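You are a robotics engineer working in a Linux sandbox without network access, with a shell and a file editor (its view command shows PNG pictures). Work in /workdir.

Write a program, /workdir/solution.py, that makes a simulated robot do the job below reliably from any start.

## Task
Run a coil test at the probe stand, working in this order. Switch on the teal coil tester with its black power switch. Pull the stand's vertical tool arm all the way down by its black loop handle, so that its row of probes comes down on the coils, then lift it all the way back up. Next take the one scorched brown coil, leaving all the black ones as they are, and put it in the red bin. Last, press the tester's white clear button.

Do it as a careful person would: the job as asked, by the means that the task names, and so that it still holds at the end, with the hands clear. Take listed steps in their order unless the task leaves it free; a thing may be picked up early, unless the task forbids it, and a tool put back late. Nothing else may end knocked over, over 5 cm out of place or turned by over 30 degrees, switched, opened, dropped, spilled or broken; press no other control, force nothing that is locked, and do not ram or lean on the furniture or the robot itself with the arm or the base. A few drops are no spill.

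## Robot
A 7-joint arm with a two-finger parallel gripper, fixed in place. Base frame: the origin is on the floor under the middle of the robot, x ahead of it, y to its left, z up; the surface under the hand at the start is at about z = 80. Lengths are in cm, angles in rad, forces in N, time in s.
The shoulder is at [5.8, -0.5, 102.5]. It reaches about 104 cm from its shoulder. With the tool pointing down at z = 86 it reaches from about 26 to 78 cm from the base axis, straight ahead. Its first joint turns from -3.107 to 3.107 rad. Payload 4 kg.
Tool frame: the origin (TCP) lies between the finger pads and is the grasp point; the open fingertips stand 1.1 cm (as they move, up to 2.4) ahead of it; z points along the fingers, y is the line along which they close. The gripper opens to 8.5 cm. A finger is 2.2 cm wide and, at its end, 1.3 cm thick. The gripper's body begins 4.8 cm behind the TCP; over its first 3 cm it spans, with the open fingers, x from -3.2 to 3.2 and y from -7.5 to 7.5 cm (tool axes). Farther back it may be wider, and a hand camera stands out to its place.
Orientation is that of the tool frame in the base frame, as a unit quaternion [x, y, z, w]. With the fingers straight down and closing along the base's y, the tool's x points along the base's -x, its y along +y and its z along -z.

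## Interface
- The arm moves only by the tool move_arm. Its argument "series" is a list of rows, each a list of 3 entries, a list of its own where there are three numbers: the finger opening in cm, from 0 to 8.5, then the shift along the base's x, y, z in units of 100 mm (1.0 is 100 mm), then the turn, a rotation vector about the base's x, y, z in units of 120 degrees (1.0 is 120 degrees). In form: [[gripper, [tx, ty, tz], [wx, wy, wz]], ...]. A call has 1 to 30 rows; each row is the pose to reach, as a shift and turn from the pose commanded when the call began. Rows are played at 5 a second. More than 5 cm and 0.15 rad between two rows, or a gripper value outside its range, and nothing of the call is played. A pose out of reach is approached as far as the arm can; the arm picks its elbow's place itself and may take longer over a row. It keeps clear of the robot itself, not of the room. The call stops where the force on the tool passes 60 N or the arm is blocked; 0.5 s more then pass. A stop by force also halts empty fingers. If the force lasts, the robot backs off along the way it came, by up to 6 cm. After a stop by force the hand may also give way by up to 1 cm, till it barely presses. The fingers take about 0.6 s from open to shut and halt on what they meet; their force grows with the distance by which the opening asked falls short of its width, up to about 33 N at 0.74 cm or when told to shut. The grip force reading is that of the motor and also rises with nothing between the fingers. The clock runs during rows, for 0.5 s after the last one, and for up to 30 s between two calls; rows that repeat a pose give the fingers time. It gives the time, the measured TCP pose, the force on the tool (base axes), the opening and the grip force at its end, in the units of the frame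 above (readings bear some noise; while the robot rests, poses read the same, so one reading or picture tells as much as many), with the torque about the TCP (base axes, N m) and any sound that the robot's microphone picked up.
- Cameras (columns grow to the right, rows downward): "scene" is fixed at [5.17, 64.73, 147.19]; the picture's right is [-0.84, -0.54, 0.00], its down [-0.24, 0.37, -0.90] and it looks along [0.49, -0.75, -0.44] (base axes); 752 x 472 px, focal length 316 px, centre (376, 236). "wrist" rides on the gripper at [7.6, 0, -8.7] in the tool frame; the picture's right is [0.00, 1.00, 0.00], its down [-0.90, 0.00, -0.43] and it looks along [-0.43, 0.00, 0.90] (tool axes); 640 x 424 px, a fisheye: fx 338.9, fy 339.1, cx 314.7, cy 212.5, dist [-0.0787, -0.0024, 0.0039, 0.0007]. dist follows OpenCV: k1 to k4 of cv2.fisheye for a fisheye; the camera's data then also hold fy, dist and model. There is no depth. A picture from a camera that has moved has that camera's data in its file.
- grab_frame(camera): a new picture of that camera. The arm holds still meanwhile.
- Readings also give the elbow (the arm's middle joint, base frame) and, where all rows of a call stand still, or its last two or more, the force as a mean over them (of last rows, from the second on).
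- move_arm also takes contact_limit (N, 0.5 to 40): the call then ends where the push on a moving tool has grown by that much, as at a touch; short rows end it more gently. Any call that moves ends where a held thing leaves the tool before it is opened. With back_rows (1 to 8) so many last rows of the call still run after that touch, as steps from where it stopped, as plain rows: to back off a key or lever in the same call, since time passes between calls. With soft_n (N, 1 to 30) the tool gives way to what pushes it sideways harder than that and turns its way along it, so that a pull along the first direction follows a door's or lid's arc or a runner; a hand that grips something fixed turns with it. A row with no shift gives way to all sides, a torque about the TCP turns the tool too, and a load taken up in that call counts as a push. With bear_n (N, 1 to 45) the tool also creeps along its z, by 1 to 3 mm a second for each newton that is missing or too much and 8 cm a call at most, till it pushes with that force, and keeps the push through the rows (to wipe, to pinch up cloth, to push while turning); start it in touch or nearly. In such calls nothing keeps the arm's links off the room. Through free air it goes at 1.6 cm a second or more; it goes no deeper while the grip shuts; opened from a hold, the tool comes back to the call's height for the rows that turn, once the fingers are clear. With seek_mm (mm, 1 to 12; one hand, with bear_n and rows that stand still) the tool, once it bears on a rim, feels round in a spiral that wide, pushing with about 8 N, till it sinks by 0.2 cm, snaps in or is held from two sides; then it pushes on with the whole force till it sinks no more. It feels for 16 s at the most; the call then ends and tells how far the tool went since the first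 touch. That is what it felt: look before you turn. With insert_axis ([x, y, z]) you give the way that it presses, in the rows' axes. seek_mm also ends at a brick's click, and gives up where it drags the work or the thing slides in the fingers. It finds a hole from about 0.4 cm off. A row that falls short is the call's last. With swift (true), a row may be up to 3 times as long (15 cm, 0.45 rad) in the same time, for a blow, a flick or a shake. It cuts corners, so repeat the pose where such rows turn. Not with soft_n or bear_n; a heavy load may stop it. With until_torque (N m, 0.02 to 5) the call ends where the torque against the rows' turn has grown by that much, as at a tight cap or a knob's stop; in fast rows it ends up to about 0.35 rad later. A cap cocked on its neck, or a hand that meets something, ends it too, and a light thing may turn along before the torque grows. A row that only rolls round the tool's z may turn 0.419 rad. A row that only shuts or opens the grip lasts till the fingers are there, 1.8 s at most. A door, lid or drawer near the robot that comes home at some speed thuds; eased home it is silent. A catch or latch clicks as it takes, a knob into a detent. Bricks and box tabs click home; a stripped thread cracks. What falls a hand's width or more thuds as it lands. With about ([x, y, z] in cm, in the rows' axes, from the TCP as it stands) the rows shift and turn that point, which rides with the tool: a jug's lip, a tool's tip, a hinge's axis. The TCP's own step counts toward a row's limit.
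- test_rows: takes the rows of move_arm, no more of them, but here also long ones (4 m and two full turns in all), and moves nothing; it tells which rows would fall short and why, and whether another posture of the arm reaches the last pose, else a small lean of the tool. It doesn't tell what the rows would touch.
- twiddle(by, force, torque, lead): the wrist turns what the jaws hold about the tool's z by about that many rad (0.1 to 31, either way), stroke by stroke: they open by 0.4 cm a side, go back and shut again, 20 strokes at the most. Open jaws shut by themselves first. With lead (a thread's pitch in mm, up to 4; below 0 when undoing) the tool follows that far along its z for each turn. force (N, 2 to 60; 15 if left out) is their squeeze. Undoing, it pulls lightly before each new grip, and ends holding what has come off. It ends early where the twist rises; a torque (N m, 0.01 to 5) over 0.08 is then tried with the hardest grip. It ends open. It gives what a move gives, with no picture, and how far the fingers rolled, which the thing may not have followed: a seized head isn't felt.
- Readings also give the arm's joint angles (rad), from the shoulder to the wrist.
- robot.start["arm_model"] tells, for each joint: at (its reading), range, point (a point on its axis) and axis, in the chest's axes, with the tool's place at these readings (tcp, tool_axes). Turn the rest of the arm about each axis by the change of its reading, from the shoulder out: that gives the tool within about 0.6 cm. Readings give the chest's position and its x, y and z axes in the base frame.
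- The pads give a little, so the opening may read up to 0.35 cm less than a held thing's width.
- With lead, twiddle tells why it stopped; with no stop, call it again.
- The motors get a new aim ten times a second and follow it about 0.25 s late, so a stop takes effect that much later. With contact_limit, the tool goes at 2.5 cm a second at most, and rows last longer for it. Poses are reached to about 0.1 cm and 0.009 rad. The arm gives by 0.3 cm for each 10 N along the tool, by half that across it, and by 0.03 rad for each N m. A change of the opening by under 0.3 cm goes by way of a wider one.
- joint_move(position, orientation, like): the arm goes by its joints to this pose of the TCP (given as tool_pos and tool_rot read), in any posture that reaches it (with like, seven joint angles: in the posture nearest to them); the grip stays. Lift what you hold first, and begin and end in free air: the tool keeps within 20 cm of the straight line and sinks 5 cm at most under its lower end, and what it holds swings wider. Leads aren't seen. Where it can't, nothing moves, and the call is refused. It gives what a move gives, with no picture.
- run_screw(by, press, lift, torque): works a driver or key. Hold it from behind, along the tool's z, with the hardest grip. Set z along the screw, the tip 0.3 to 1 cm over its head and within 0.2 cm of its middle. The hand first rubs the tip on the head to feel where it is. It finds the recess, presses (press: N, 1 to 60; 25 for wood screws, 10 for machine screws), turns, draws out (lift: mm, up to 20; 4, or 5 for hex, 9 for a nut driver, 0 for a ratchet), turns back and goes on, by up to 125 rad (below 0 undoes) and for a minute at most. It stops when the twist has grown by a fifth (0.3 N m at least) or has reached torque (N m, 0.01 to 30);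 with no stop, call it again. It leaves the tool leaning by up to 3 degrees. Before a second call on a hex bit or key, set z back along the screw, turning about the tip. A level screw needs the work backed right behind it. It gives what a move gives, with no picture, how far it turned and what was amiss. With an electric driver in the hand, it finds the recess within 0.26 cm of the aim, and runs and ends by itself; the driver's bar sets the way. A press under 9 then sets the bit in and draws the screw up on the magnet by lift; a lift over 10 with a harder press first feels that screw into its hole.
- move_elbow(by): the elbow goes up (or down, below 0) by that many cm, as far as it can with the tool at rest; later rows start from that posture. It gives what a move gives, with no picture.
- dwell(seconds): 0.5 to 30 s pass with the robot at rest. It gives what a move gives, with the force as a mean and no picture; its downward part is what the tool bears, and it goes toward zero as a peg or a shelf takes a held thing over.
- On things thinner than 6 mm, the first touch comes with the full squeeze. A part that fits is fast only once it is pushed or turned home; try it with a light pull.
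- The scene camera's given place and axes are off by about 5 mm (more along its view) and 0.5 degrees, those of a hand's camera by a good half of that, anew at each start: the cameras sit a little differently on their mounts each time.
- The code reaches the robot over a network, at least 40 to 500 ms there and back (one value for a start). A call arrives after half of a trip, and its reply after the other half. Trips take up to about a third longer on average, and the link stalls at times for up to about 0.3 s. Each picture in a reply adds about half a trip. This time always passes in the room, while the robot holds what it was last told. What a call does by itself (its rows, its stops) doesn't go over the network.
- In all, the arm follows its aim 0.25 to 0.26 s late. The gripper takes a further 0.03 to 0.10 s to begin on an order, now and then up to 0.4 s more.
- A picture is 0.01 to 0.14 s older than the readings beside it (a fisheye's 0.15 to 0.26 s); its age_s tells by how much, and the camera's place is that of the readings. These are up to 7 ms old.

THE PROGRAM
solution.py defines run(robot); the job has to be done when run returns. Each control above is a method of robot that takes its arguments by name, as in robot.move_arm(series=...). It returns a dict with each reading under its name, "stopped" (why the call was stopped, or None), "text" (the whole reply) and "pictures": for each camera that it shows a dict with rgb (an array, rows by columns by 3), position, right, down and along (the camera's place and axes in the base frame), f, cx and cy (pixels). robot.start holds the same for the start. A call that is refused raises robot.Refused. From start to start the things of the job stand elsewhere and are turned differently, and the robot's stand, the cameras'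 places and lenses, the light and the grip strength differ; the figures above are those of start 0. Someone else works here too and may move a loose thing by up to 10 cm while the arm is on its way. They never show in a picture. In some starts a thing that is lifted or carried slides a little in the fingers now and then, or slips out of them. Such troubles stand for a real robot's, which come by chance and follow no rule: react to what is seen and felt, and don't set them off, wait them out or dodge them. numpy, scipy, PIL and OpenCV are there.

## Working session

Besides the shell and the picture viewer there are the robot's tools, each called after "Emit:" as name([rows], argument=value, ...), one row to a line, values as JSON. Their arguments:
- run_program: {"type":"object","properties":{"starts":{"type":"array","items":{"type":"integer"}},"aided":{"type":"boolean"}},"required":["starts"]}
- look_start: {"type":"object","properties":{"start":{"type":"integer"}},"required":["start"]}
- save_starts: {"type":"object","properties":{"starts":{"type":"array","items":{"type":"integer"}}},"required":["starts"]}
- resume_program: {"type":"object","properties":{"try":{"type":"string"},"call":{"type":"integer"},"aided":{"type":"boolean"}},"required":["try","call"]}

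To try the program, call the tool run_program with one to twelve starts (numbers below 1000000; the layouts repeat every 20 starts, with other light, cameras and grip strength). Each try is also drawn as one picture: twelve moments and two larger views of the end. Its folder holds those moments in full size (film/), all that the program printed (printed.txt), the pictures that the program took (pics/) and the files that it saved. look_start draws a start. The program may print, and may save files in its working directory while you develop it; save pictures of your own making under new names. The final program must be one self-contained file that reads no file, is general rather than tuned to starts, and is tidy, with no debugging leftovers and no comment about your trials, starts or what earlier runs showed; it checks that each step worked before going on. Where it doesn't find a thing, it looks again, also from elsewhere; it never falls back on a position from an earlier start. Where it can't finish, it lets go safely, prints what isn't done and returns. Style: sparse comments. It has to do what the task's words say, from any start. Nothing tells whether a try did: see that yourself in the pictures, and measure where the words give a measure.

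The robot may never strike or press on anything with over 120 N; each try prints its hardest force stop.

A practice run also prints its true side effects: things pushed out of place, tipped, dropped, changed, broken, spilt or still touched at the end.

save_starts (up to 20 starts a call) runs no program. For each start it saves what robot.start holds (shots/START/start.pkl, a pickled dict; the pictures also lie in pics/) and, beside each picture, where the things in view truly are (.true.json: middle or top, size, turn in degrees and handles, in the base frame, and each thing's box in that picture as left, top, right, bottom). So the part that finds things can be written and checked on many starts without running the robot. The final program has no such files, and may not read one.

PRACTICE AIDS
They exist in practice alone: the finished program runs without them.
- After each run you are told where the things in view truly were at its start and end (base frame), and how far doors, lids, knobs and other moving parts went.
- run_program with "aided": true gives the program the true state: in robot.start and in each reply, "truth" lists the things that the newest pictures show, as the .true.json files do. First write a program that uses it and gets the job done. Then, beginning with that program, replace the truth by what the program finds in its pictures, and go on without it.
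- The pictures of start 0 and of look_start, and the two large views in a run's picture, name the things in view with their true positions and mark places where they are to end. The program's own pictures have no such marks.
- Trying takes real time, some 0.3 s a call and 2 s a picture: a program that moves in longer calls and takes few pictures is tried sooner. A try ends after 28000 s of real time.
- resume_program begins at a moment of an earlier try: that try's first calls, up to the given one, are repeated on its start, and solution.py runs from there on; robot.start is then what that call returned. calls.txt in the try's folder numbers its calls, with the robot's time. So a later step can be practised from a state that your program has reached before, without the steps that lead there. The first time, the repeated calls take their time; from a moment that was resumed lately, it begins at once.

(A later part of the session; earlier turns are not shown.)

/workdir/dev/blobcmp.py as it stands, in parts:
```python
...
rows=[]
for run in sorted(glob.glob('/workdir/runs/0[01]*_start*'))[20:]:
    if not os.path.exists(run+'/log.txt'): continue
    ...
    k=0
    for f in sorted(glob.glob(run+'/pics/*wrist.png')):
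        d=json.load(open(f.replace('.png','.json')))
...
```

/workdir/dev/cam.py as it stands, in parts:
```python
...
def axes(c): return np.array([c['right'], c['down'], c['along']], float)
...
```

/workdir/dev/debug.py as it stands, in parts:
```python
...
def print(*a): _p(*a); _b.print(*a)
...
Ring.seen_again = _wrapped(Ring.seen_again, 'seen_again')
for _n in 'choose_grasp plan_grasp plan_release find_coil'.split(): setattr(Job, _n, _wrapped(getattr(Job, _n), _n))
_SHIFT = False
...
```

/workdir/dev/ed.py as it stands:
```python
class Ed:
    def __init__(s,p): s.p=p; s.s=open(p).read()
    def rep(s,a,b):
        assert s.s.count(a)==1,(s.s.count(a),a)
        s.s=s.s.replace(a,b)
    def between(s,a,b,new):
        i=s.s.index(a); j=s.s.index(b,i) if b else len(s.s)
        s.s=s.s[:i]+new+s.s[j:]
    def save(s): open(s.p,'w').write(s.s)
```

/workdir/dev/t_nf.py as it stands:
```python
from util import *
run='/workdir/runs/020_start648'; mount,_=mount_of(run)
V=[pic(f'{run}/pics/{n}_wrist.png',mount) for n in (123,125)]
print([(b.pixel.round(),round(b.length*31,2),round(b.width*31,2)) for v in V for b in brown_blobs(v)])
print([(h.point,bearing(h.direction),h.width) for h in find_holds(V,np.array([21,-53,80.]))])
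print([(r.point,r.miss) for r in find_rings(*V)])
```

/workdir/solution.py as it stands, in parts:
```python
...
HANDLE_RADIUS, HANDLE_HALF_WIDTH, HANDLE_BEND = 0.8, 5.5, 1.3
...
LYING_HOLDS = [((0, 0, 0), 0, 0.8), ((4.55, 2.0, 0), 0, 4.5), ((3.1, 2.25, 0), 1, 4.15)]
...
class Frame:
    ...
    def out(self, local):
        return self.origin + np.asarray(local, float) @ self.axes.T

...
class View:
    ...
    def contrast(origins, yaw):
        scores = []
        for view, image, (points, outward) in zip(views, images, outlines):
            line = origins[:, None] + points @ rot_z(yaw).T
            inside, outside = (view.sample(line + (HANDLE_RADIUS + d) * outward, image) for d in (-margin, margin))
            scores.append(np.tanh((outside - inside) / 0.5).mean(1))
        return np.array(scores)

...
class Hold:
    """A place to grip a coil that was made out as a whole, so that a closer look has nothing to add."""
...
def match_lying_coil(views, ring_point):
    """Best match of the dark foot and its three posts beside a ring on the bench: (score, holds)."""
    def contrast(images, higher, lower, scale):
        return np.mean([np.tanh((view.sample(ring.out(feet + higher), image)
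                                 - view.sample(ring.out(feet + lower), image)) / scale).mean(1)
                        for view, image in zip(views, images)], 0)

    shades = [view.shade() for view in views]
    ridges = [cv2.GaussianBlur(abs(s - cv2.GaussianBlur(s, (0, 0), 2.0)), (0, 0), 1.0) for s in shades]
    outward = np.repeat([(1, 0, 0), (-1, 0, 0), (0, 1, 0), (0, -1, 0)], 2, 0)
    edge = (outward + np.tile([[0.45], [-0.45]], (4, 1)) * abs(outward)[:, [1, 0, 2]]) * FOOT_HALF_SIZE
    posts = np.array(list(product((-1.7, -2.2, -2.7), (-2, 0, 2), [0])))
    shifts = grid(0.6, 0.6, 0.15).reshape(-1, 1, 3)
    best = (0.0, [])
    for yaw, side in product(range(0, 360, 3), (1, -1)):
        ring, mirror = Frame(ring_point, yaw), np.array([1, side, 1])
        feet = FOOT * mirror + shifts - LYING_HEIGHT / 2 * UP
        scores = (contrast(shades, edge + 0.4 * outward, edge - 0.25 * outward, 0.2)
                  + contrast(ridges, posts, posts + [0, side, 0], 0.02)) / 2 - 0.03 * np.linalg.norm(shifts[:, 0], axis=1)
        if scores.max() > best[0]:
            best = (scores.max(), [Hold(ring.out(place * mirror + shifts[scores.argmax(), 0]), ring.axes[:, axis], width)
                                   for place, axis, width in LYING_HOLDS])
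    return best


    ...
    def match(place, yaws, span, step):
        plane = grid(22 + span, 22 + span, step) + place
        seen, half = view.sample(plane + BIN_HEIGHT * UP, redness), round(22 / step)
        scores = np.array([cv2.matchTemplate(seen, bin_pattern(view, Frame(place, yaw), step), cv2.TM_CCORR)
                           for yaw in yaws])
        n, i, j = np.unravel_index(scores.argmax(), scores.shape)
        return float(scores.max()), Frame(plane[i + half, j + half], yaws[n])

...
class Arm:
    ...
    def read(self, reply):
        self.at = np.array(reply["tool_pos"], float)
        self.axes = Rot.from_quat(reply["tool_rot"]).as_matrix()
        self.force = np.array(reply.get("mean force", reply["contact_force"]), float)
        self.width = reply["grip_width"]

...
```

```bash
cd /workdir/dev && cat > slides.py <<'EOF'
from util import *
for run in sorted(glob.glob('/workdir/runs/0[012]*_start*')):
    if not os.path.exists(run+'/log.txt') or int(os.path.basename(run)[:3])<7: continue
    L=open(run+'/log.txt').read().split('\n')
    k=next((i for i,l in enumerate(L) if 'plan_grasp' in l),None)
    if k is None: continue
    ws=[];on=False
    for l in L[k:]:
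        m=re.match(r'(\d+) t([\d.]+) (\d+) .* w ([\d.]+) q',l)
        if not m: continue
        w=float(m[4])
        if w<1.5: on=True
        if on:
            if w>1.5: break
            ws.append((float(m[2]),w,'LEFT' in l.upper() and 'held thing' in l))
            if w<0.1: break
    if not ws: continue
    W=np.array([w for _,w,_ in ws])
    if np.ptp(W)>0.055: print(os.path.basename(run),[(round(t-ws[0][0],1),w) for t,w,_ in ws], 'TEST' if 'TEST DROP' in '\n'.join(L) else '')
    else: print(os.path.basename(run),'steady',W.mean().round(2),end='; ')
EOF
python3 slides.py | cut -c1-900
```

```text
007_start104 [(0.0, 0.67), (2.0, 0.62), (6.4, 0.0)] TEST
007_start105 [(0.0, 0.69), (2.6, 0.69), (5.9, 0.0)] TEST
007_start108 [(0.0, 0.65), (2.4, 0.65), (7.4, 0.02)] TEST
007_start109 [(0.0, 0.69), (2.3, 0.69), (7.0, 0.0)] TEST
007_start112 [(0.0, 0.65), (2.0, 0.65), (5.9, 0.0)] TEST
007_start113 [(0.0, 0.68), (4.5, 0.04)] TEST
007_start116 [(0.0, 0.68), (2.1, 0.63), (4.4, 0.63), (7.8, 0.01)] TEST
007_start117 [(0.0, 0.63), (2.0, 0.63), (4.2, 0.63), (8.1, 0.01)] TEST
008_start10112 [(0.0, 0.68), (2.4, 0.01)] 
008_start11214 steady 0.63; 008_start1208 [(0.0, 0.68), (2.1, 0.68), (4.7, 0.68), (7.7, 0.62), (10.5, 0.62), (15.8, 0.62)] 
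008_start12319 [(0.0, 0.71), (2.1, 0.64), (4.3, 0.64), (7.5, 0.64), (10.3, 0.64), (15.2, 0.64)] 
008_start2313 steady 0.68; 008_start3416 steady 0.66; 008_start4517 steady 0.66; 008_start5601 steady 0.67; 008_start6704 steady 0.64; 008_start7805 steady 0.62; 008_start8906 steady 0.61; 008_start9009 steady 0.68; 009_start300 [(0.0, 0.68), (2.0, 0.68), (4.8, 0.0)] TEST
009_start301 [(0.0, 0.69), (2.1, 0.69), (5.0, 0.02)] TEST
009_start302 [(0.0, 0.69), (3.9, 0.0)] TEST
009_start303 [(0.0, 0.65), (3.3, 0.02)] TEST
009_start306 [(0.0, 0.62), (3.8, 0.0)] TEST
009_start307 [(0.0, 0.66), (2.1, 0.64), (5.0, 0.0)] TEST
009_start310 [(0.0, 0.65), (2.3, 0.65), (5.5, 0.02)] TEST
009_start311 [(0.0, 0.67), (3.2, 0.0)] TEST
009_start314 [(0.0, 0.68), (3.8, 0.0)] TEST
009_start315 [(0.0, 0.64), (3.4, 0.0)] TEST
009_start318 [(0.0, 0.69), (2.8, 0.0)] TEST
009_start319 [(0.0, 0.64), (3.7, 0.0)] TEST
010_start400 [(0.0, 0.68), (2.0, 0.68), (5.5, 0.0)] TEST
010_start401 [(0.0, 0.68), (2.0, 0.68), (5.7, 0.0)] TEST
010_start403 [(0.0, 0.66), (3.3, 0.0)] TEST
010_start404 [(0.0, 0.62), (3.4, 0.0)] TEST
010_start405 [(0.0, 0.67), (2.1, 0.67), (4.7, 0.62), (7.8, 0.01)] TEST
010_start408 [(0.0, 0.64), (2.2, 0.64), (4.7, 0.64), (9.1, 0.0)] TEST
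010_start409 [(0.0, 0.66), (2.0, 0.66), (4.2, 0.65), (7.2, 0.0)] TEST
010_start412 [(0.0, 0.64), (2.2, 0.64), (6.1, 0.01)] TEST
010_start413 [(0.0, 0.68), (4.7, 0.01)] TEST
010_start416 [(0.0, 0.69), (2.0, 0.69), (5.1, 0.0)] TEST
010_start417 [(0.0, 0.68), (2.1, 0.63), (4.4, 0.63), (8.0, 0.0)] TEST
010_start419 [(0.0, 0.68), (2.2, 0.64), (4.6, 0.64), (9.3, 0.0)] TEST
011_start500 steady 0.64; 011_start508 steady 0.66; 011_start512 steady 0.65; 012_start506 steady 0.64; 012_start511 steady 0.64; 012_start518 steady 0.64; 012_start519 steady 0.66; 014_start400 steady 0.64; 014_start408 [(0.0, 0.67), (2.2, 0.67), (4.7, 0.03)] 
014_start419 steady 0.68; 014_start514 steady 0.65; 014_start518 steady 0.66; 014_start5601 steady 0.67; 015_start600 steady 0.67; 015_start607 [(0.0, 0.68), (2.0, 0.65), (4.0, 0.03)] 
015_start608 steady 0.64; 015_start615 steady 0.63; 016_start620 steady 0.65; 016_start635 [(0.0, 0.68), (2.4, 0.62), (5.1, 0.0)] 
016_start644 steady 0.65; 017_start620 steady 0.66; 018_start620 steady 0.66; 018_start645 steady 0.64; 018_start646 [(0.0, 0.7), (2.4, 0.63), (5.1, 0.63), (8.6, 0.63), (12.8, 0.63)] 
018_start647 steady 0.65; 018_start648 [(0.0, 0.66), (2.0, 0.66), (4.3, 0.02)] 
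018_start649 steady 0.65; 020_start620 [(0.0, 0.68), (1.9, 0.64), (4.2, 0.64), (8.9, 0.59), (10.0, 0.02)] 
020_start646 steady 0.68; 020_start647 [(0.0, 0.69), (2.2, 0.63), (4.7, 0.63), (7.3, 0.63), (11.3, 0.63)] 
020_start648 steady 0.64; 021_start647 [(0.0, 0.69), (2.4, 0.69), (4.9, 0.01)] 
021_start648 steady 0.66; 021_start651 steady 0.66; 021_start654 [(0.0, 0.71), (2.0, 0.71), (4.2, 0.61), (7.7, 0.61), (11.5, 0.61)] 
```

```bash
cd /workdir/dev && cat > held.py <<'EOF'
from util import *
ims=[]
for run in sorted(glob.glob('/workdir/runs/0[01]*_start*')):
    if not os.path.exists(run+'/log.txt') or os.path.basename(run)[:3] not in ('008','011','012','014'): continue
    L=open(run+'/log.txt').read().split('\n')
    k=next((i for i,l in enumerate(L) if 'plan_release' in l),None)
    if k is None: continue
    n=sum(' picture ' in l and 'wrist' in l for l in L[:k])
    fs=sorted(glob.glob(run+'/pics/*wrist.png'))[1:]
    if n+1>=len(fs): continue
    for f in (fs[n-1],):
        im=cv2.imread(f)[170:310,265:365]; im=cv2.resize(im,None,fx=1.8,fy=1.8,interpolation=cv2.INTER_CUBIC); im=(255*(im/255.)**.7).astype(np.uint8)
        cv2.putText(im,os.path.basename(run).replace('start',''),(2,14),0,0.5,(0,255,255)); ims.append(im)
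while len(ims)%7: ims.append(ims[0]*0)
cv2.imwrite('/tmp/m.png',np.vstack([np.hstack(ims[k:k+7]) for k in range(0,len(ims),7)]))
EOF
python3 held.py
```

```text
(no output)
```

View /tmp/m.png

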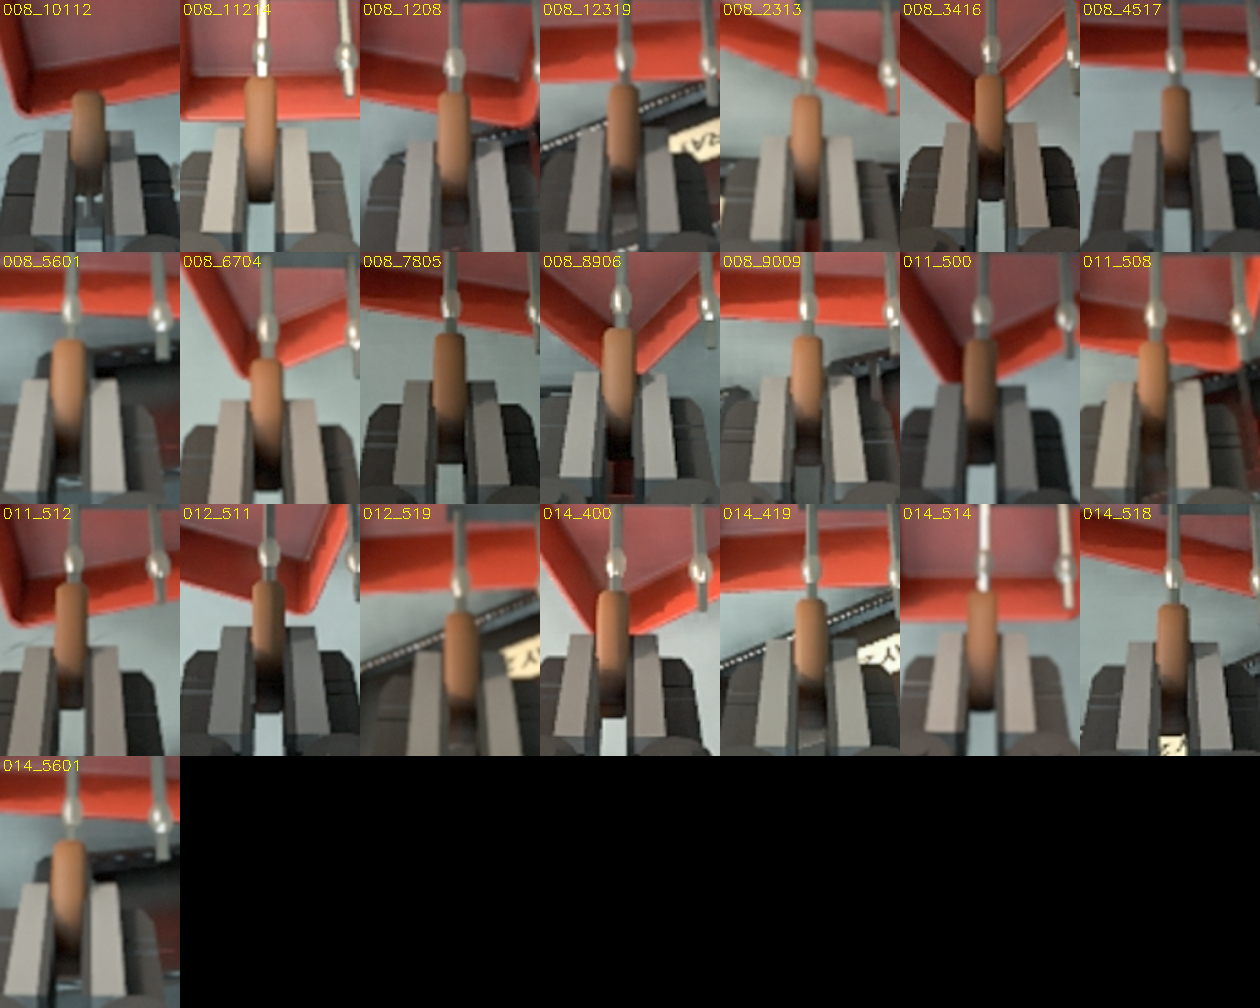

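```bash
cd /workdir && awk 'length>120{print FNR": "$0}' dev/main.py; python3 -m pyflakes dev/main.py 2>&1 | head; python3 - <<'EOF'
import re,ast
s=open('/workdir/dev/main.py').read()
t=ast.parse(s)
names=[n.name for n in ast.walk(t) if isinstance(n,(ast.FunctionDef,ast.ClassDef))]+re.findall(r'\b[A-Z][A-Z_]{2,}\b',s)
print([n for n in set(names) if len(re.findall(r'\b'+n+r'\b',s))<2])
attrs=set(re.findall(r'self\.(\w+)',s))
print([a for a in attrs if len(re.findall(r'\.'+a+r'\b',s))<2 and not re.search(r'def '+a,s)])
EOF
sed -n '/def clearance/,/def choose(/p;/def on_bench/,/def plan_release/p' dev/main.py
```

```text
295:     half += [(HANDLE_BEND * (1 - np.cos(a)), straight + HANDLE_BEND * np.sin(a), 0) for a in np.linspace(0, np.pi / 2, 6)]
431:                   + contrast(ridges, posts, posts + [0, side, 0], 0.02)) / 2 - 0.03 * np.linalg.norm(shifts[:, 0], axis=1)
433:             best = (scores.max(), [Hold(ring.out(place * mirror + shifts[scores.argmax(), 0]), ring.axes[:, axis], width)
783:         """The most upright attitude of low cost in which the hand has reach and room at its places: (cost, attitude)."""
python3.13: No module named pyflakes
['CC_STAT_AREA', 'INTER_LINEAR', 'run', 'MORPH_OPEN', 'MORPH_ELLIPSE']
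[]
    def clearance(self, pos, axes, width=1.0):
        """The room around the hand when it is open for a thing of that width; it never straddles the bin's wall."""
        centres = pos + HAND[:, :3] @ axes.T
        centres[:4] += np.outer(np.sign(HAND[:4, 1]), axes[:, 1]) * width / 2
        gaps = [centres[:, 2] - self.bench_z]
        things = [(self.stand, STAND_BOXES), (self.tester, TESTER_BOXES)]
        if self.bin:
            things.append((self.bin, BIN_WALLS if all(abs(self.bin.into(pos)[:2]) < BIN_FOOT) else BIN_BLOCK))
        gaps += [box_distance(frame.into(centres), box) for frame, boxes in things if frame for box in boxes]
        return (np.min(gaps, 0) - HAND[:, 3]).min()

    def choose(self, spot, places, cost=None, room=1.5, width=1.0):
    def on_bench(self, hold):
        return hold.point[2] < self.bench_z + BIN_HEIGHT

    def grasp_shift(self, hold, axes):
        """Beside a wall the hand keeps to the free side, and a little further after each miss."""
        def room(shift):
            return self.clearance(self.grasp_point(hold, axes) + shift, axes, hold.width)

        side = max((heading(angle) for angle in range(0, 360, 20)), key=room)
        return side * (max(-room(0), 0) + 0.6 * (self.missed_grasps % 3))

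    def pick(self, hold):
        """Take the coil; returns the point of the tool frame to bring over the bin's middle."""
        arm = self.arm
        att, opening, middle = self.plan_grasp(hold)
        axes = tool_axes(att)
        shift = self.grasp_shift(hold, axes) if self.on_bench(hold) else 0

        def aim(ahead):
            return self.grasp_point(hold, axes) + shift + ahead * axes[:, 2]

        self.missed_grasps += 1
        self.go(aim(-8), att, grip=opening, hold=2)
        hold = hold.seen_again(arm.look())
        if hold is None or arm.move(aim(-3.5), step=0.5, hold=2, contact_limit=4):
            raise Slipped()
        hold = hold.seen_again(arm.look())
        if hold is None:
            raise Slipped()
        # For a wide hold the open fingertips feel for the bench, then make way for their own reach.
        stroke = tip_length(hold.width) - tip_length(opening)
        deeper = stroke + 0.5 if hold.width > 4 else 0
        if arm.move(aim(deeper), step=0.5, hold=1, contact_limit=4) or deeper:
            arm.move(arm.pos - max(stroke, 0.15) * axes[:, 2])
        arm.set_grip(0)
        if not EMPTY < arm.width < max(3.4, hold.width + 0.8):
            arm.set_grip(opening)
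            raise Slipped()
        self.missed_grasps = 0
        arm.carrying = True
        if self.on_bench(hold):
            arm.move(arm.pos + 1.5 * unit((hold.point - self.bin.origin) * [1, 1, 0]) + 6 * UP, step=0.7)
        else:
            arm.move(arm.pos + self.stand.axes @ [-0.7, 0, 3.3], step=0.5)
        arm.travel(*self.in_front(arm.pos, arm.att), step=2.5)
        return middle

    def plan_release(self, middle):
```

```bash
cd /workdir && python3 - <<'EOF'
import sys
sys.path.insert(0,'dev')
from ed import Ed
e=Ed('dev/main.py')
e.rep('''    half += [(HANDLE_BEND * (1 - np.cos(a)), straight + HANDLE_BEND * np.sin(a), 0) for a in np.linspace(0, np.pi / 2, 6)]
''','''    half += [(HANDLE_BEND * (1 - x), straight + HANDLE_BEND * y, 0) for x, y, _ in map(heading, range(0, 91, 18))]
''')
e.rep('''        scores = (contrast(shades, edge + 0.4 * outward, edge - 0.25 * outward, 0.2)
                  + contrast(ridges, posts, posts + [0, side, 0], 0.02)) / 2 - 0.03 * np.linalg.norm(shifts[:, 0], axis=1)
        if scores.max() > best[0]:
            best = (scores.max(), [Hold(ring.out(place * mirror + shifts[scores.argmax(), 0]), ring.axes[:, axis], width)
                                   for place, axis, width in LYING_HOLDS])
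''','''        dark_foot = contrast(shades, edge + 0.4 * outward, edge - 0.25 * outward, 0.2)
        thin_posts = contrast(ridges, posts, posts + [0, side, 0], 0.02)
        scores = (dark_foot + thin_posts) / 2 - 0.03 * np.linalg.norm(shifts[:, 0], axis=1)
        if scores.max() > best[0]:
            shift = shifts[scores.argmax(), 0]
            best = (scores.max(), [Hold(ring.out(place * mirror + shift), ring.axes[:, axis], width)
                                   for place, axis, width in LYING_HOLDS])
''')
e.rep('''"""The most upright attitude of low cost in which the hand has reach and room at its places: (cost, attitude)."""''','''"""The most upright attitude of low cost with reach and room at all its places: (cost, attitude)."""''')
e.rep('''"""The room around the hand when it is open for a thing of that width; it never straddles the bin's wall."""''','''"""The room around the hand, open for a thing of that width; from outside, the bin counts as solid."""''')
e.save()
EOF
awk 'length>120{print FNR": "$0}' dev/main.py; cp dev/main.py solution.py; cp dev/main.py dev/main_v7.py; python3 -c "import solution"; cd dev && python3 t_nf.py
```

```text
[(array([244., 132.]), np.float64(2.73), np.float64(0.92)), (array([608., 280.]), np.float64(2.78), np.float64(1.13)), (array([347., 132.]), np.float64(2.63), np.float64(0.76))]
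[(array([ 18.42, -53.36,  80.9 ]), -48.000000000000036, 0.8), (array([ 22.95, -55.4 ,  80.9 ]), -48.000000000000036, 4.5), (array([ 22.17, -54.16,  80.9 ]), 41.99999999999997, 4.15)]
[(array([ 18.35, -53.27,  81.06]), np.float64(0.08452254408788457))]
```

Emit:
run_program(starts=[20000,21101,22202,23303,24404,25505,26606,27707,28808,29909])

```text
start 20000: the program ran to its end; ended at 170 s after 88 calls; force stops 0; side effects: none; picture: runs/022_start20000/film.png
truly, at the start (base frame, cm): tester power switch middle [61.2, 16.5, 88.1], turned to 0.0 degrees (shut 0.0, open 90.0); vertical tool arm middle [67.8, -17.9, 119.8], slid to 0.0 (shut 0.0, open 11.4); coil part middle [67.8, -24.9, 94.2], turned -90.0 degrees; reject bin middle [33.9, -50.0, 82.5], turned 78.0 degrees; tester clear button middle [61.2, 7.5, 87.1], slid to -0.0 (shut 0.0, open 0.4)
truly, at the end (base frame, cm): tester power switch middle [61.2, 16.5, 88.1], turned to 90.0 degrees (shut 0.0, open 90.0); vertical tool arm middle [67.8, -17.9, 119.8], slid to 0.0 (shut 0.0, open 11.4); coil part middle [35.1, -50.3, 81.1], turned -114.0 degrees; reject bin middle [33.9, -50.0, 82.5], turned 78.0 degrees; tester clear button middle [61.2, 7.5, 87.1], slid to -0.0 (shut 0.0, open 0.4); first test probe middle [68.4, -4.7, 108.0], slid to -0.0 (shut 0.0, open 0.6); second test probe middle [68.4, -6.6, 108.0], slid to -0.0 (shut 0.0, open 0.6); third test probe middle [68.4, -10.8, 108.0], slid to -0.0 (shut 0.0, open 0.6); fourth test probe middle [68.4, -12.7, 108.0], slid to -0.0 (shut 0.0, open 0.6); fifth test probe middle [68.4, -16.9, 108.0], slid to -0.0 (shut 0.0, open 0.6); sixth test probe middle [68.4, -18.8, 108.0], slid to -0.0 (shut 0.0, open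 0.6); seventh test probe middle [68.4, -23.0, 108.0], slid to -0.0 (shut 0.0, open 0.6); coil part middle [68.4, -6.6, 94.1], turned -90.0 degrees; eighth test probe middle [68.4, -24.9, 108.0], slid to -0.0 (shut 0.0, open 0.6); coil part middle [68.4, -12.7, 94.1], turned -90.0 degrees; coil part middle [72.8, -6.6, 94.1], turned -90.0 degrees
truly, parts that move: tester power switch turns from 0 (shut) to 90 (open) degrees: 0 at the start, 0 to 90 on the way, 90 at the end; vertical tool arm slides from 0 (shut) to 114 (open) mm: 0 at the start, 0 to 114 on the way, 0 at the end; tester clear button slides from 0 (shut) to 4 (open) mm: -0 at the start, -0 to 4 on the way, -0 at the end; first test probe slides from 0 (shut) to 6 (open) mm: -0 at the start, -0 to -0 on the way, -0 at the end; second test probe slides from 0 (shut) to 6 (open) mm: -0 at the start, -0 to 3 on the way, -0 at the end; third test probe slides from 0 (shut) to 6 (open) mm: -0 at the start, -0 to 3.7 on the way, -0 at the end; fourth test probe slides from 0 (shut) to 6 (open) mm: -0 at the start, -0 to 3.9 on the way, -0 at the end; infeed speed switch turns from 0 (shut) to 90 (open) degrees: 0 at the start, 0 to 0 on the way, 0 at the end
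The coil test is done.

start 21101: the program ran to its end; ended at 157 s after 91 calls; force stops 0; side effects: none; picture: runs/022_start21101/film.png
truly, at the start (base frame, cm): tester power switch middle [69.1, -31.6, 88.1], turned to 0.0 degrees (shut 0.0, open 90.0); vertical tool arm middle [49.5, -60.6, 119.8], slid to 0.0 (shut 0.0, open 11.4); coil part middle [44.5, -65.6, 94.2], turned -135.0 degrees; reject bin middle [25.7, -55.0, 82.5], turned 125.0 degrees; tester clear button middle [62.7, -38.0, 87.1], slid to -0.0 (shut 0.0, open 0.4)
truly, at the end (base frame, cm): tester power switch middle [69.1, -31.6, 88.1], turned to 90.0 degrees (shut 0.0, open 90.0); vertical tool arm middle [49.5, -60.6, 119.8], slid to -0.0 (shut 0.0, open 11.4); coil part middle [25.8, -55.3, 81.1], turned -150.0 degrees; reject bin middle [25.8, -55.0, 82.5], turned 126.0 degrees; tester clear button middle [62.7, -38.0, 87.1], slid to -0.0 (shut 0.0, open 0.4); fourth test probe middle [53.5, -57.3, 108.0], slid to -0.0 (shut 0.0, open 0.6); fifth test probe middle [50.6, -60.3, 108.0], slid to -0.0 (shut 0.0, open 0.6); sixth test probe middle [49.2, -61.7, 108.0], slid to -0.0 (shut 0.0, open 0.6)
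truly, parts that move: tester power switch turns from 0 (shut) to 90 (open) degrees: 0 at the start, 0 to 90 on the way, 90 at the end; vertical tool arm slides from 0 (shut) to 114 (open) mm: 0 at the start, 0 to 114 on the way, -0 at the end; tester clear button slides from 0 (shut) to 4 (open) mm: -0 at the start, -0 to 4 on the way, -0 at the end; first test probe slides from 0 (shut) to 6 (open) mm: -0 at the start, -0 to -0 on the way, -0 at the end; second test probe slides from 0 (shut) to 6 (open) mm: -0 at the start, -0 to 3 on the way, -0 at the end; third test probe slides from 0 (shut) to 6 (open) mm: -0 at the start, -0 to 3.7 on the way, -0 at the end; fourth test probe slides from 0 (shut) to 6 (open) mm: -0 at the start, -0 to 3.9 on the way, -0 at the end; infeed speed switch turns from 0 (shut) to 90 (open) degrees: 0 at the start, 0 to 0 on the way, 0 at the end
The coil test is done.

start 22202: the program ran to its end; ended at 160 s after 90 calls; force stops 0; side effects: none; picture: runs/022_start22202/film.png
truly, at the start (base frame, cm): tester power switch middle [58.5, -42.2, 88.1], turned to 0.0 degrees (shut 0.0, open 90.0); vertical tool arm middle [38.9, -71.2, 119.8], slid to 0.0 (shut 0.0, open 11.4); coil part middle [33.9, -76.2, 94.2], turned -135.0 degrees; reject bin middle [17.3, -62.2, 82.5], turned 48.0 degrees; tester clear button middle [52.1, -48.6, 87.1], slid to -0.0 (shut 0.0, open 0.4)
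truly, at the end (base frame, cm): tester power switch middle [58.5, -42.2, 88.1], turned to 90.0 degrees (shut 0.0, open 90.0); vertical tool arm middle [38.9, -71.2, 119.8], slid to 0.0 (shut 0.0, open 11.4); coil part middle [17.6, -64.1, 81.1], turned -151.0 degrees; reject bin middle [17.3, -62.2, 82.5], turned 48.0 degrees; tester clear button middle [52.1, -48.6, 87.1], slid to -0.0 (shut 0.0, open 0.4)
truly, parts that move: tester power switch turns from 0 (shut) to 90 (open) degrees: 0 at the start, 0 to 90 on the way, 90 at the end; vertical tool arm slides from 0 (shut) to 114 (open) mm: 0 at the start, 0 to 114 on the way, 0 at the end; tester clear button slides from 0 (shut) to 4 (open) mm: -0 at the start, -0 to 4 on the way, -0 at the end; first test probe slides from 0 (shut) to 6 (open) mm: -0 at the start, -0 to -0 on the way, -0 at the end; second test probe slides from 0 (shut) to 6 (open) mm: -0 at the start, -0 to 3 on the way, -0 at the end; third test probe slides from 0 (shut) to 6 (open) mm: -0 at the start, -0 to 3.7 on the way, -0 at the end; fourth test probe slides from 0 (shut) to 6 (open) mm: -0 at the start, -0 to 3.9 on the way, -0 at the end; fifth test probe slides from 0 (shut) to 6 (open) mm: -0 at the start, -0 to 3.8 on the way, -0 at the end
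The coil test is done.

start 23303: the program ran to its end; ended at 186 s after 91 calls; force stops 0; side effects: none; picture: runs/022_start23303/film.png
truly, at the start (base frame, cm): tester power switch middle [71.2, 16.5, 88.1], turned to 0.0 degrees (shut 0.0, open 90.0); vertical tool arm middle [77.8, -17.9, 119.8], slid to 0.0 (shut 0.0, open 11.4); coil part middle [77.8, -24.9, 94.2], turned -90.0 degrees; reject bin middle [43.9, -58.3, 82.5], turned -91.0 degrees; tester clear button middle [71.2, 7.5, 87.1], slid to -0.0 (shut 0.0, open 0.4)
truly, at the end (base frame, cm): tester power switch middle [71.2, 16.5, 88.1], turned to 90.0 degrees (shut 0.0, open 90.0); vertical tool arm middle [77.8, -17.9, 119.8], slid to 0.0 (shut 0.0, open 11.4); coil part middle [45.4, -58.9, 81.1], turned -123.0 degrees; reject bin middle [43.9, -58.3, 82.5], turned -91.0 degrees; tester clear button middle [71.2, 7.5, 87.1], slid to -0.0 (shut 0.0, open 0.4); third test probe middle [78.4, -10.8, 108.0], slid to -0.0 (shut 0.0, open 0.6); fifth test probe middle [78.4, -16.9, 108.0], slid to -0.0 (shut 0.0, open 0.6); sixth test probe middle [78.4, -18.8, 108.0], slid to -0.0 (shut 0.0, open 0.6)
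truly, parts that move: tester power switch turns from 0 (shut) to 90 (open) degrees: 0 at the start, 0 to 90 on the way, 90 at the end; vertical tool arm slides from 0 (shut) to 114 (open) mm: 0 at the start, 0 to 114 on the way, 0 at the end; tester clear button slides from 0 (shut) to 4 (open) mm: -0 at the start, -0 to 4 on the way, -0 at the end; first test probe slides from 0 (shut) to 6 (open) mm: -0 at the start, -0 to -0 on the way, -0 at the end; second test probe slides from 0 (shut) to 6 (open) mm: -0 at the start, -0 to 3 on the way, -0 at the end; third test probe slides from 0 (shut) to 6 (open) mm: -0 at the start, -0 to 3.7 on the way, -0 at the end; fourth test probe slides from 0 (shut) to 6 (open) mm: -0 at the start, -0 to 3.9 on the way, -0 at the end; infeed speed switch turns from 0 (shut) to 90 (open) degrees: 0 at the start, 0 to 0 on the way, 0 at the end
The coil test is done.

start 24404: the program ran to its end; ended at 153 s after 89 calls; force stops 0; side effects: none; picture: runs/022_start24404/film.png
truly, at the start (base frame, cm): tester power switch middle [58.5, -42.2, 88.1], turned to 0.0 degrees (shut 0.0, open 90.0); vertical tool arm middle [38.9, -71.2, 119.8], slid to 0.0 (shut 0.0, open 11.4); coil part middle [33.9, -76.2, 94.2], turned -135.0 degrees; reject bin middle [22.0, -33.6, 82.5], turned -111.0 degrees; tester clear button middle [52.1, -48.6, 87.1], slid to -0.0 (shut 0.0, open 0.4)
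truly, at the end (base frame, cm): tester power switch middle [58.5, -42.2, 88.1], turned to 90.0 degrees (shut 0.0, open 90.0); vertical tool arm middle [38.9, -71.2, 119.8], slid to 0.0 (shut 0.0, open 11.4); coil part middle [22.9, -34.8, 81.1], turned -132.0 degrees; reject bin middle [22.0, -33.6, 82.5], turned -111.0 degrees; tester clear button middle [52.1, -48.6, 87.1], slid to -0.0 (shut 0.0, open 0.4)
truly, parts that move: tester power switch turns from 0 (shut) to 90 (open) degrees: 0 at the start, 0 to 90 on the way, 90 at the end; vertical tool arm slides from 0 (shut) to 114 (open) mm: 0 at the start, 0 to 114 on the way, 0 at the end; tester clear button slides from 0 (shut) to 4 (open) mm: -0 at the start, -0 to 4 on the way, -0 at the end; fifth test probe slides from 0 (shut) to 6 (open) mm: -0 at the start, -0 to 3.8 on the way, -0 at the end; sixth test probe slides from 0 (shut) to 6 (open) mm: -0 at the start, -0 to 3.8 on the way, -0 at the end; third test probe slides from 0 (shut) to 6 (open) mm: -0 at the start, -0 to 3.7 on the way, -0 at the end; fourth test probe slides from 0 (shut) to 6 (open) mm: -0 at the start, -0 to 3.9 on the way, -0 at the end; infeed speed switch turns from 0 (shut) to 90 (open) degrees: 0 at the start, 0 to 0 on the way, 0 at the end
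The coil test is done.

start 25505: the program ran to its end; ended at 159 s after 89 calls; force stops 0; side effects: none; picture: runs/022_start25505/film.png
truly, at the start (base frame, cm): tester power switch middle [61.2, 11.5, 88.1], turned to 0.0 degrees (shut 0.0, open 90.0); vertical tool arm middle [67.8, -22.9, 119.8], slid to 0.0 (shut 0.0, open 11.4); coil part middle [67.8, -29.9, 94.2], turned -90.0 degrees; reject bin middle [37.1, -44.4, 82.5], turned 134.0 degrees; tester clear button middle [61.2, 2.5, 87.1], slid to -0.0 (shut 0.0, open 0.4)
truly, at the end (base frame, cm): tester power switch middle [61.2, 11.5, 88.1], turned to 90.0 degrees (shut 0.0, open 90.0); vertical tool arm middle [67.8, -22.9, 119.8], slid to 0.0 (shut 0.0, open 11.4); coil part middle [37.5, -44.7, 81.1], turned -126.0 degrees; reject bin middle [37.1, -44.4, 82.5], turned 134.0 degrees; tester clear button middle [61.2, 2.5, 87.1], slid to -0.0 (shut 0.0, open 0.4); second test probe middle [68.4, -11.6, 108.0], slid to -0.0 (shut 0.0, open 0.6); third test probe middle [68.4, -15.8, 108.0], slid to -0.0 (shut 0.0, open 0.6); fourth test probe middle [68.4, -17.7, 108.0], slid to -0.0 (shut 0.0, open 0.6); fifth test probe middle [68.4, -21.9, 108.0], slid to -0.0 (shut 0.0, open 0.6); sixth test probe middle [68.4, -23.8, 108.0], slid to -0.0 (shut 0.0, open 0.6); seventh test probe middle [68.4, -28.0, 108.0], slid to -0.0 (shut 0.0, open 0.6); coil part middle [68.4, -11.6, 94.1], turned -90.0 degrees; eighth test probe middle [68.4, -29.9, 108.0], slid to -0.0 (shut 0.0, open 0.6); coil part middle [72.8, -11.6, 94.1], turned -90.0 degrees; coil part middle [68.4, -17.7, 94.1], turned -90.0 degrees
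truly, parts that move: tester power switch turns from 0 (shut) to 90 (open) degrees: 0 at the start, 0 to 90 on the way, 90 at the end; vertical tool arm slides from 0 (shut) to 114 (open) mm: 0 at the start, 0 to 114 on the way, 0 at the end; tester clear button slides from 0 (shut) to 4 (open) mm: -0 at the start, -0 to 4 on the way, -0 at the end; first test probe slides from 0 (shut) to 6 (open) mm: -0 at the start, -0 to -0 on the way, -0 at the end; second test probe slides from 0 (shut) to 6 (open) mm: -0 at the start, -0 to 3 on the way, -0 at the end; third test probe slides from 0 (shut) to 6 (open) mm: -0 at the start, -0 to 3.7 on the way, -0 at the end; fourth test probe slides from 0 (shut) to 6 (open) mm: -0 at the start, -0 to 3.9 on the way, -0 at the end; infeed speed switch turns from 0 (shut) to 90 (open) degrees: 0 at the start, 0 to 0 on the way, 0 at the end
The coil test is done.

start 26606: the program ran to its end; ended at 173 s after 89 calls; force stops 0; side effects: none; picture: runs/022_start26606/film.png
truly, at the start (base frame, cm): tester power switch middle [51.4, -42.2, 88.1], turned to 0.0 degrees (shut 0.0, open 90.0); vertical tool arm middle [31.8, -71.2, 119.8], slid to 0.0 (shut 0.0, open 11.4); coil part middle [26.8, -76.2, 94.2], turned -135.0 degrees; reject bin middle [25.8, -45.0, 82.5], turned 2.0 degrees; tester clear button middle [45.1, -48.6, 87.1], slid to -0.0 (shut 0.0, open 0.4); first test probe middle [41.6, -62.3, 108.0], slid to -0.0 (shut 0.0, open 0.6); second test probe middle [40.2, -63.6, 108.0], slid to -0.0 (shut 0.0, open 0.6); third test probe middle [37.2, -66.6, 108.0], slid to -0.0 (shut 0.0, open 0.6); fourth test probe middle [35.9, -67.9, 108.0], slid to -0.0 (shut 0.0, open 0.6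); fifth test probe middle [32.9, -70.9, 108.0], slid to -0.0 (shut 0.0, open 0.6)
truly, at the end (base frame, cm): tester power switch middle [51.4, -42.2, 88.1], turned to 90.0 degrees (shut 0.0, open 90.0); vertical tool arm middle [31.8, -71.2, 119.8], slid to -0.0 (shut 0.0, open 11.4); coil part middle [26.5, -47.4, 81.1], turned -146.0 degrees; reject bin middle [25.8, -45.0, 82.5], turned 2.0 degrees; tester clear button middle [45.1, -48.6, 87.1], slid to -0.0 (shut 0.0, open 0.4); fifth test probe middle [32.9, -70.9, 108.0], slid to -0.0 (shut 0.0, open 0.6); sixth test probe middle [31.6, -72.3, 108.0], slid to -0.0 (shut 0.0, open 0.6)
truly, parts that move: tester power switch turns from 0 (shut) to 90 (open) degrees: 0 at the start, 0 to 90 on the way, 90 at the end; vertical tool arm slides from 0 (shut) to 114 (open) mm: 0 at the start, 0 to 114 on the way, -0 at the end; tester clear button slides from 0 (shut) to 4 (open) mm: -0 at the start, -0 to 4 on the way, -0 at the end; first test probe slides from 0 (shut) to 6 (open) mm: -0 at the start, -0 to -0 on the way, -0 at the end; second test probe slides from 0 (shut) to 6 (open) mm: -0 at the start, -0 to 3 on the way, -0 at the end; third test probe slides from 0 (shut) to 6 (open) mm: -0 at the start, -0 to 3.7 on the way, -0 at the end; fourth test probe slides from 0 (shut) to 6 (open) mm: -0 at the start, -0 to 3.9 on the way, -0 at the end; fifth test probe slides from 0 (shut) to 6 (open) mm: -0 at the start, -0 to 3.8 on the way, -0 at the end
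The coil test is done.

start 27707: the program ran to its end; ended at 157 s after 89 calls; force stops 0; side effects: none; picture: runs/022_start27707/film.png
truly, at the start (base frame, cm): tester power switch middle [51.4, -35.1, 88.1], turned to 0.0 degrees (shut 0.0, open 90.0); vertical tool arm middle [31.8, -64.1, 119.8], slid to 0.0 (shut 0.0, open 11.4); coil part middle [26.8, -69.1, 94.2], turned -135.0 degrees; reject bin middle [27.2, -35.6, 82.5], turned 114.0 degrees; tester clear button middle [45.1, -41.5, 87.1], slid to -0.0 (shut 0.0, open 0.4); seventh test probe middle [28.6, -68.1, 108.0], slid to -0.0 (shut 0.0, open 0.6); eighth test probe middle [27.2, -69.5, 108.0], slid to -0.0 (shut 0.0, open 0.6)
truly, at the end (base frame, cm): tester power switch middle [51.4, -35.1, 88.1], turned to 90.0 degrees (shut 0.0, open 90.0); vertical tool arm middle [31.8, -64.1, 119.8], slid to 0.0 (shut 0.0, open 11.4); coil part middle [27.7, -34.7, 81.1], turned -116.0 degrees; reject bin middle [27.2, -35.6, 82.5], turned 114.0 degrees; tester clear button middle [45.1, -41.5, 87.1], slid to -0.0 (shut 0.0, open 0.4); first test probe middle [41.6, -55.2, 108.0], slid to -0.0 (shut 0.0, open 0.6); second test probe middle [40.2, -56.6, 108.0], slid to -0.0 (shut 0.0, open 0.6); third test probe middle [37.2, -59.5, 108.0], slid to -0.0 (shut 0.0, open 0.6); fourth test probe middle [35.9, -60.9, 108.0], slid to -0.0 (shut 0.0, open 0.6); fifth test probe middle [32.9, -63.8, 108.0], slid to -0.0 (shut 0.0, open 0.6); sixth test probe middle [31.5, -65.2, 108.0], slid to -0.0 (shut 0.0, open 0.6); seventh test probe middle [28.6, -68.1, 108.0], slid to -0.0 (shut 0.0, open 0.6); coil part middle [40.2, -56.5, 94.1], turned -135.0 degrees; eighth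 test probe middle [27.2, -69.5, 108.0], slid to -0.0 (shut 0.0, open 0.6)
truly, parts that move: tester power switch turns from 0 (shut) to 90 (open) degrees: 0 at the start, 0 to 90 on the way, 90 at the end; vertical tool arm slides from 0 (shut) to 114 (open) mm: 0 at the start, 0 to 114 on the way, 0 at the end; tester clear button slides from 0 (shut) to 4 (open) mm: -0 at the start, -0 to 4 on the way, -0 at the end; seventh test probe slides from 0 (shut) to 6 (open) mm: -0 at the start, -0 to -0 on the way, -0 at the end; eighth test probe slides from 0 (shut) to 6 (open) mm: -0 at the start, -0 to -0 on the way, -0 at the end; second test probe slides from 0 (shut) to 6 (open) mm: -0 at the start, -0 to 3 on the way, -0 at the end; third test probe slides from 0 (shut) to 6 (open) mm: -0 at the start, -0 to 3.7 on the way, -0 at the end; fourth test probe slides from 0 (shut) to 6 (open) mm: -0 at the start, -0 to 3.9 on the way, -0 at the end
The coil test is done.

start 28808: the program ran to its end; ended at 154 s after 90 calls; force stops 0; side effects: none; picture: runs/022_start28808/film.png
truly, at the start (base frame, cm): tester power switch middle [54.9, -38.7, 88.1], turned to 0.0 degrees (shut 0.0, open 90.0); vertical tool arm middle [35.3, -67.7, 119.8], slid to 0.0 (shut 0.0, open 11.4); coil part middle [30.3, -72.6, 94.2], turned -135.0 degrees; reject bin middle [13.0, -58.6, 82.5], turned 16.0 degrees; tester clear button middle [48.6, -45.0, 87.1], slid to -0.0 (shut 0.0, open 0.4); first test probe middle [45.1, -58.7, 108.0], slid to -0.0 (shut 0.0, open 0.6); second test probe middle [43.7, -60.1, 108.0], slid to -0.0 (shut 0.0, open 0.6); third test probe middle [40.8, -63.0, 108.0], slid to -0.0 (shut 0.0, open 0.6); fourth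 test probe middle [39.4, -64.4, 108.0], slid to -0.0 (shut 0.0, open 0.6); fifth test probe middle [36.5, -67.3, 108.0], slid to -0.0 (shut 0.0, open 0.6); sixth test probe middle [35.1, -68.7, 108.0], slid to -0.0 (shut 0.0, open 0.6)
truly, at the end (base frame, cm): tester power switch middle [54.9, -38.7, 88.1], turned to 90.0 degrees (shut 0.0, open 90.0); vertical tool arm middle [35.3, -67.7, 119.8], slid to 0.0 (shut 0.0, open 11.4); coil part middle [13.9, -60.1, 81.1], turned -148.0 degrees; reject bin middle [13.0, -58.6, 82.5], turned 16.0 degrees; tester clear button middle [48.6, -45.0, 87.1], slid to -0.0 (shut 0.0, open 0.4); third test probe middle [40.8, -63.0, 108.0], slid to -0.0 (shut 0.0, open 0.6); fourth test probe middle [39.4, -64.4, 108.0], slid to -0.0 (shut 0.0, open 0.6); fifth test probe middle [36.5, -67.3, 108.0], slid to -0.0 (shut 0.0, open 0.6); sixth test probe middle [35.1, -68.7, 108.0], slid to -0.0 (shut 0.0, open 0.6)
truly, parts that move: tester power switch turns from 0 (shut) to 90 (open) degrees: 0 at the start, 0 to 90 on the way, 90 at the end; vertical tool arm slides from 0 (shut) to 114 (open) mm: 0 at the start, 0 to 114 on the way, 0 at the end; tester clear button slides from 0 (shut) to 4 (open) mm: -0 at the start, -0 to 4 on the way, -0 at the end; first test probe slides from 0 (shut) to 6 (open) mm: -0 at the start, -0 to -0 on the way, -0 at the end; second test probe slides from 0 (shut) to 6 (open) mm: -0 at the start, -0 to 3 on the way, -0 at the end; third test probe slides from 0 (shut) to 6 (open) mm: -0 at the start, -0 to 3.7 on the way, -0 at the end; fourth test probe slides from 0 (shut) to 6 (open) mm: -0 at the start, -0 to 3.9 on the way, -0 at the end; fifth test probe slides from 0 (shut) to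 6 (open) mm: -0 at the start, -0 to 3.8 on the way, -0 at the end
The coil test is done.

start 29909: the program ran to its end; ended at 159 s after 89 calls; force stops 0; side effects: none; picture: runs/022_start29909/film.png
truly, at the start (base frame, cm): tester power switch middle [62.0, -38.7, 88.1], turned to 0.0 degrees (shut 0.0, open 90.0); vertical tool arm middle [42.4, -67.7, 119.8], slid to 0.0 (shut 0.0, open 11.4); coil part middle [37.4, -72.6, 94.2], turned -135.0 degrees; reject bin middle [16.6, -62.8, 82.5], turned -64.0 degrees; tester clear button middle [55.7, -45.0, 87.1], slid to -0.0 (shut 0.0, open 0.4)
truly, at the end (base frame, cm): tester power switch middle [62.0, -38.7, 88.1], turned to 89.9 degrees (shut 0.0, open 90.0); vertical tool arm middle [42.4, -67.7, 119.8], slid to 0.0 (shut 0.0, open 11.4); coil part middle [16.0, -63.7, 81.1], turned -169.0 degrees; reject bin middle [16.6, -62.8, 82.5], turned -64.0 degrees; tester clear button middle [55.7, -45.0, 87.1], slid to -0.0 (shut 0.0, open 0.4)
truly, parts that move: tester power switch turns from 0 (shut) to 90 (open) degrees: 0 at the start, 0 to 90 on the way, 89.9 at the end; vertical tool arm slides from 0 (shut) to 114 (open) mm: 0 at the start, 0 to 114 on the way, 0 at the end; tester clear button slides from 0 (shut) to 4 (open) mm: -0 at the start, -0 to 4 on the way, -0 at the end; fifth test probe slides from 0 (shut) to 6 (open) mm: -0 at the start, -0 to 3.8 on the way, -0 at the end; sixth test probe slides from 0 (shut) to 6 (open) mm: -0 at the start, -0 to 3.8 on the way, -0 at the end; second test probe slides from 0 (shut) to 6 (open) mm: -0 at the start, -0 to 3 on the way, -0 at the end; third test probe slides from 0 (shut) to 6 (open) mm: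 -0 at the start, -0 to 3.7 on the way, -0 at the end; fourth test probe slides from 0 (shut) to 6 (open) mm: -0 at the start, -0 to 3.9 on the way, -0 at the end
The coil test is done.
```

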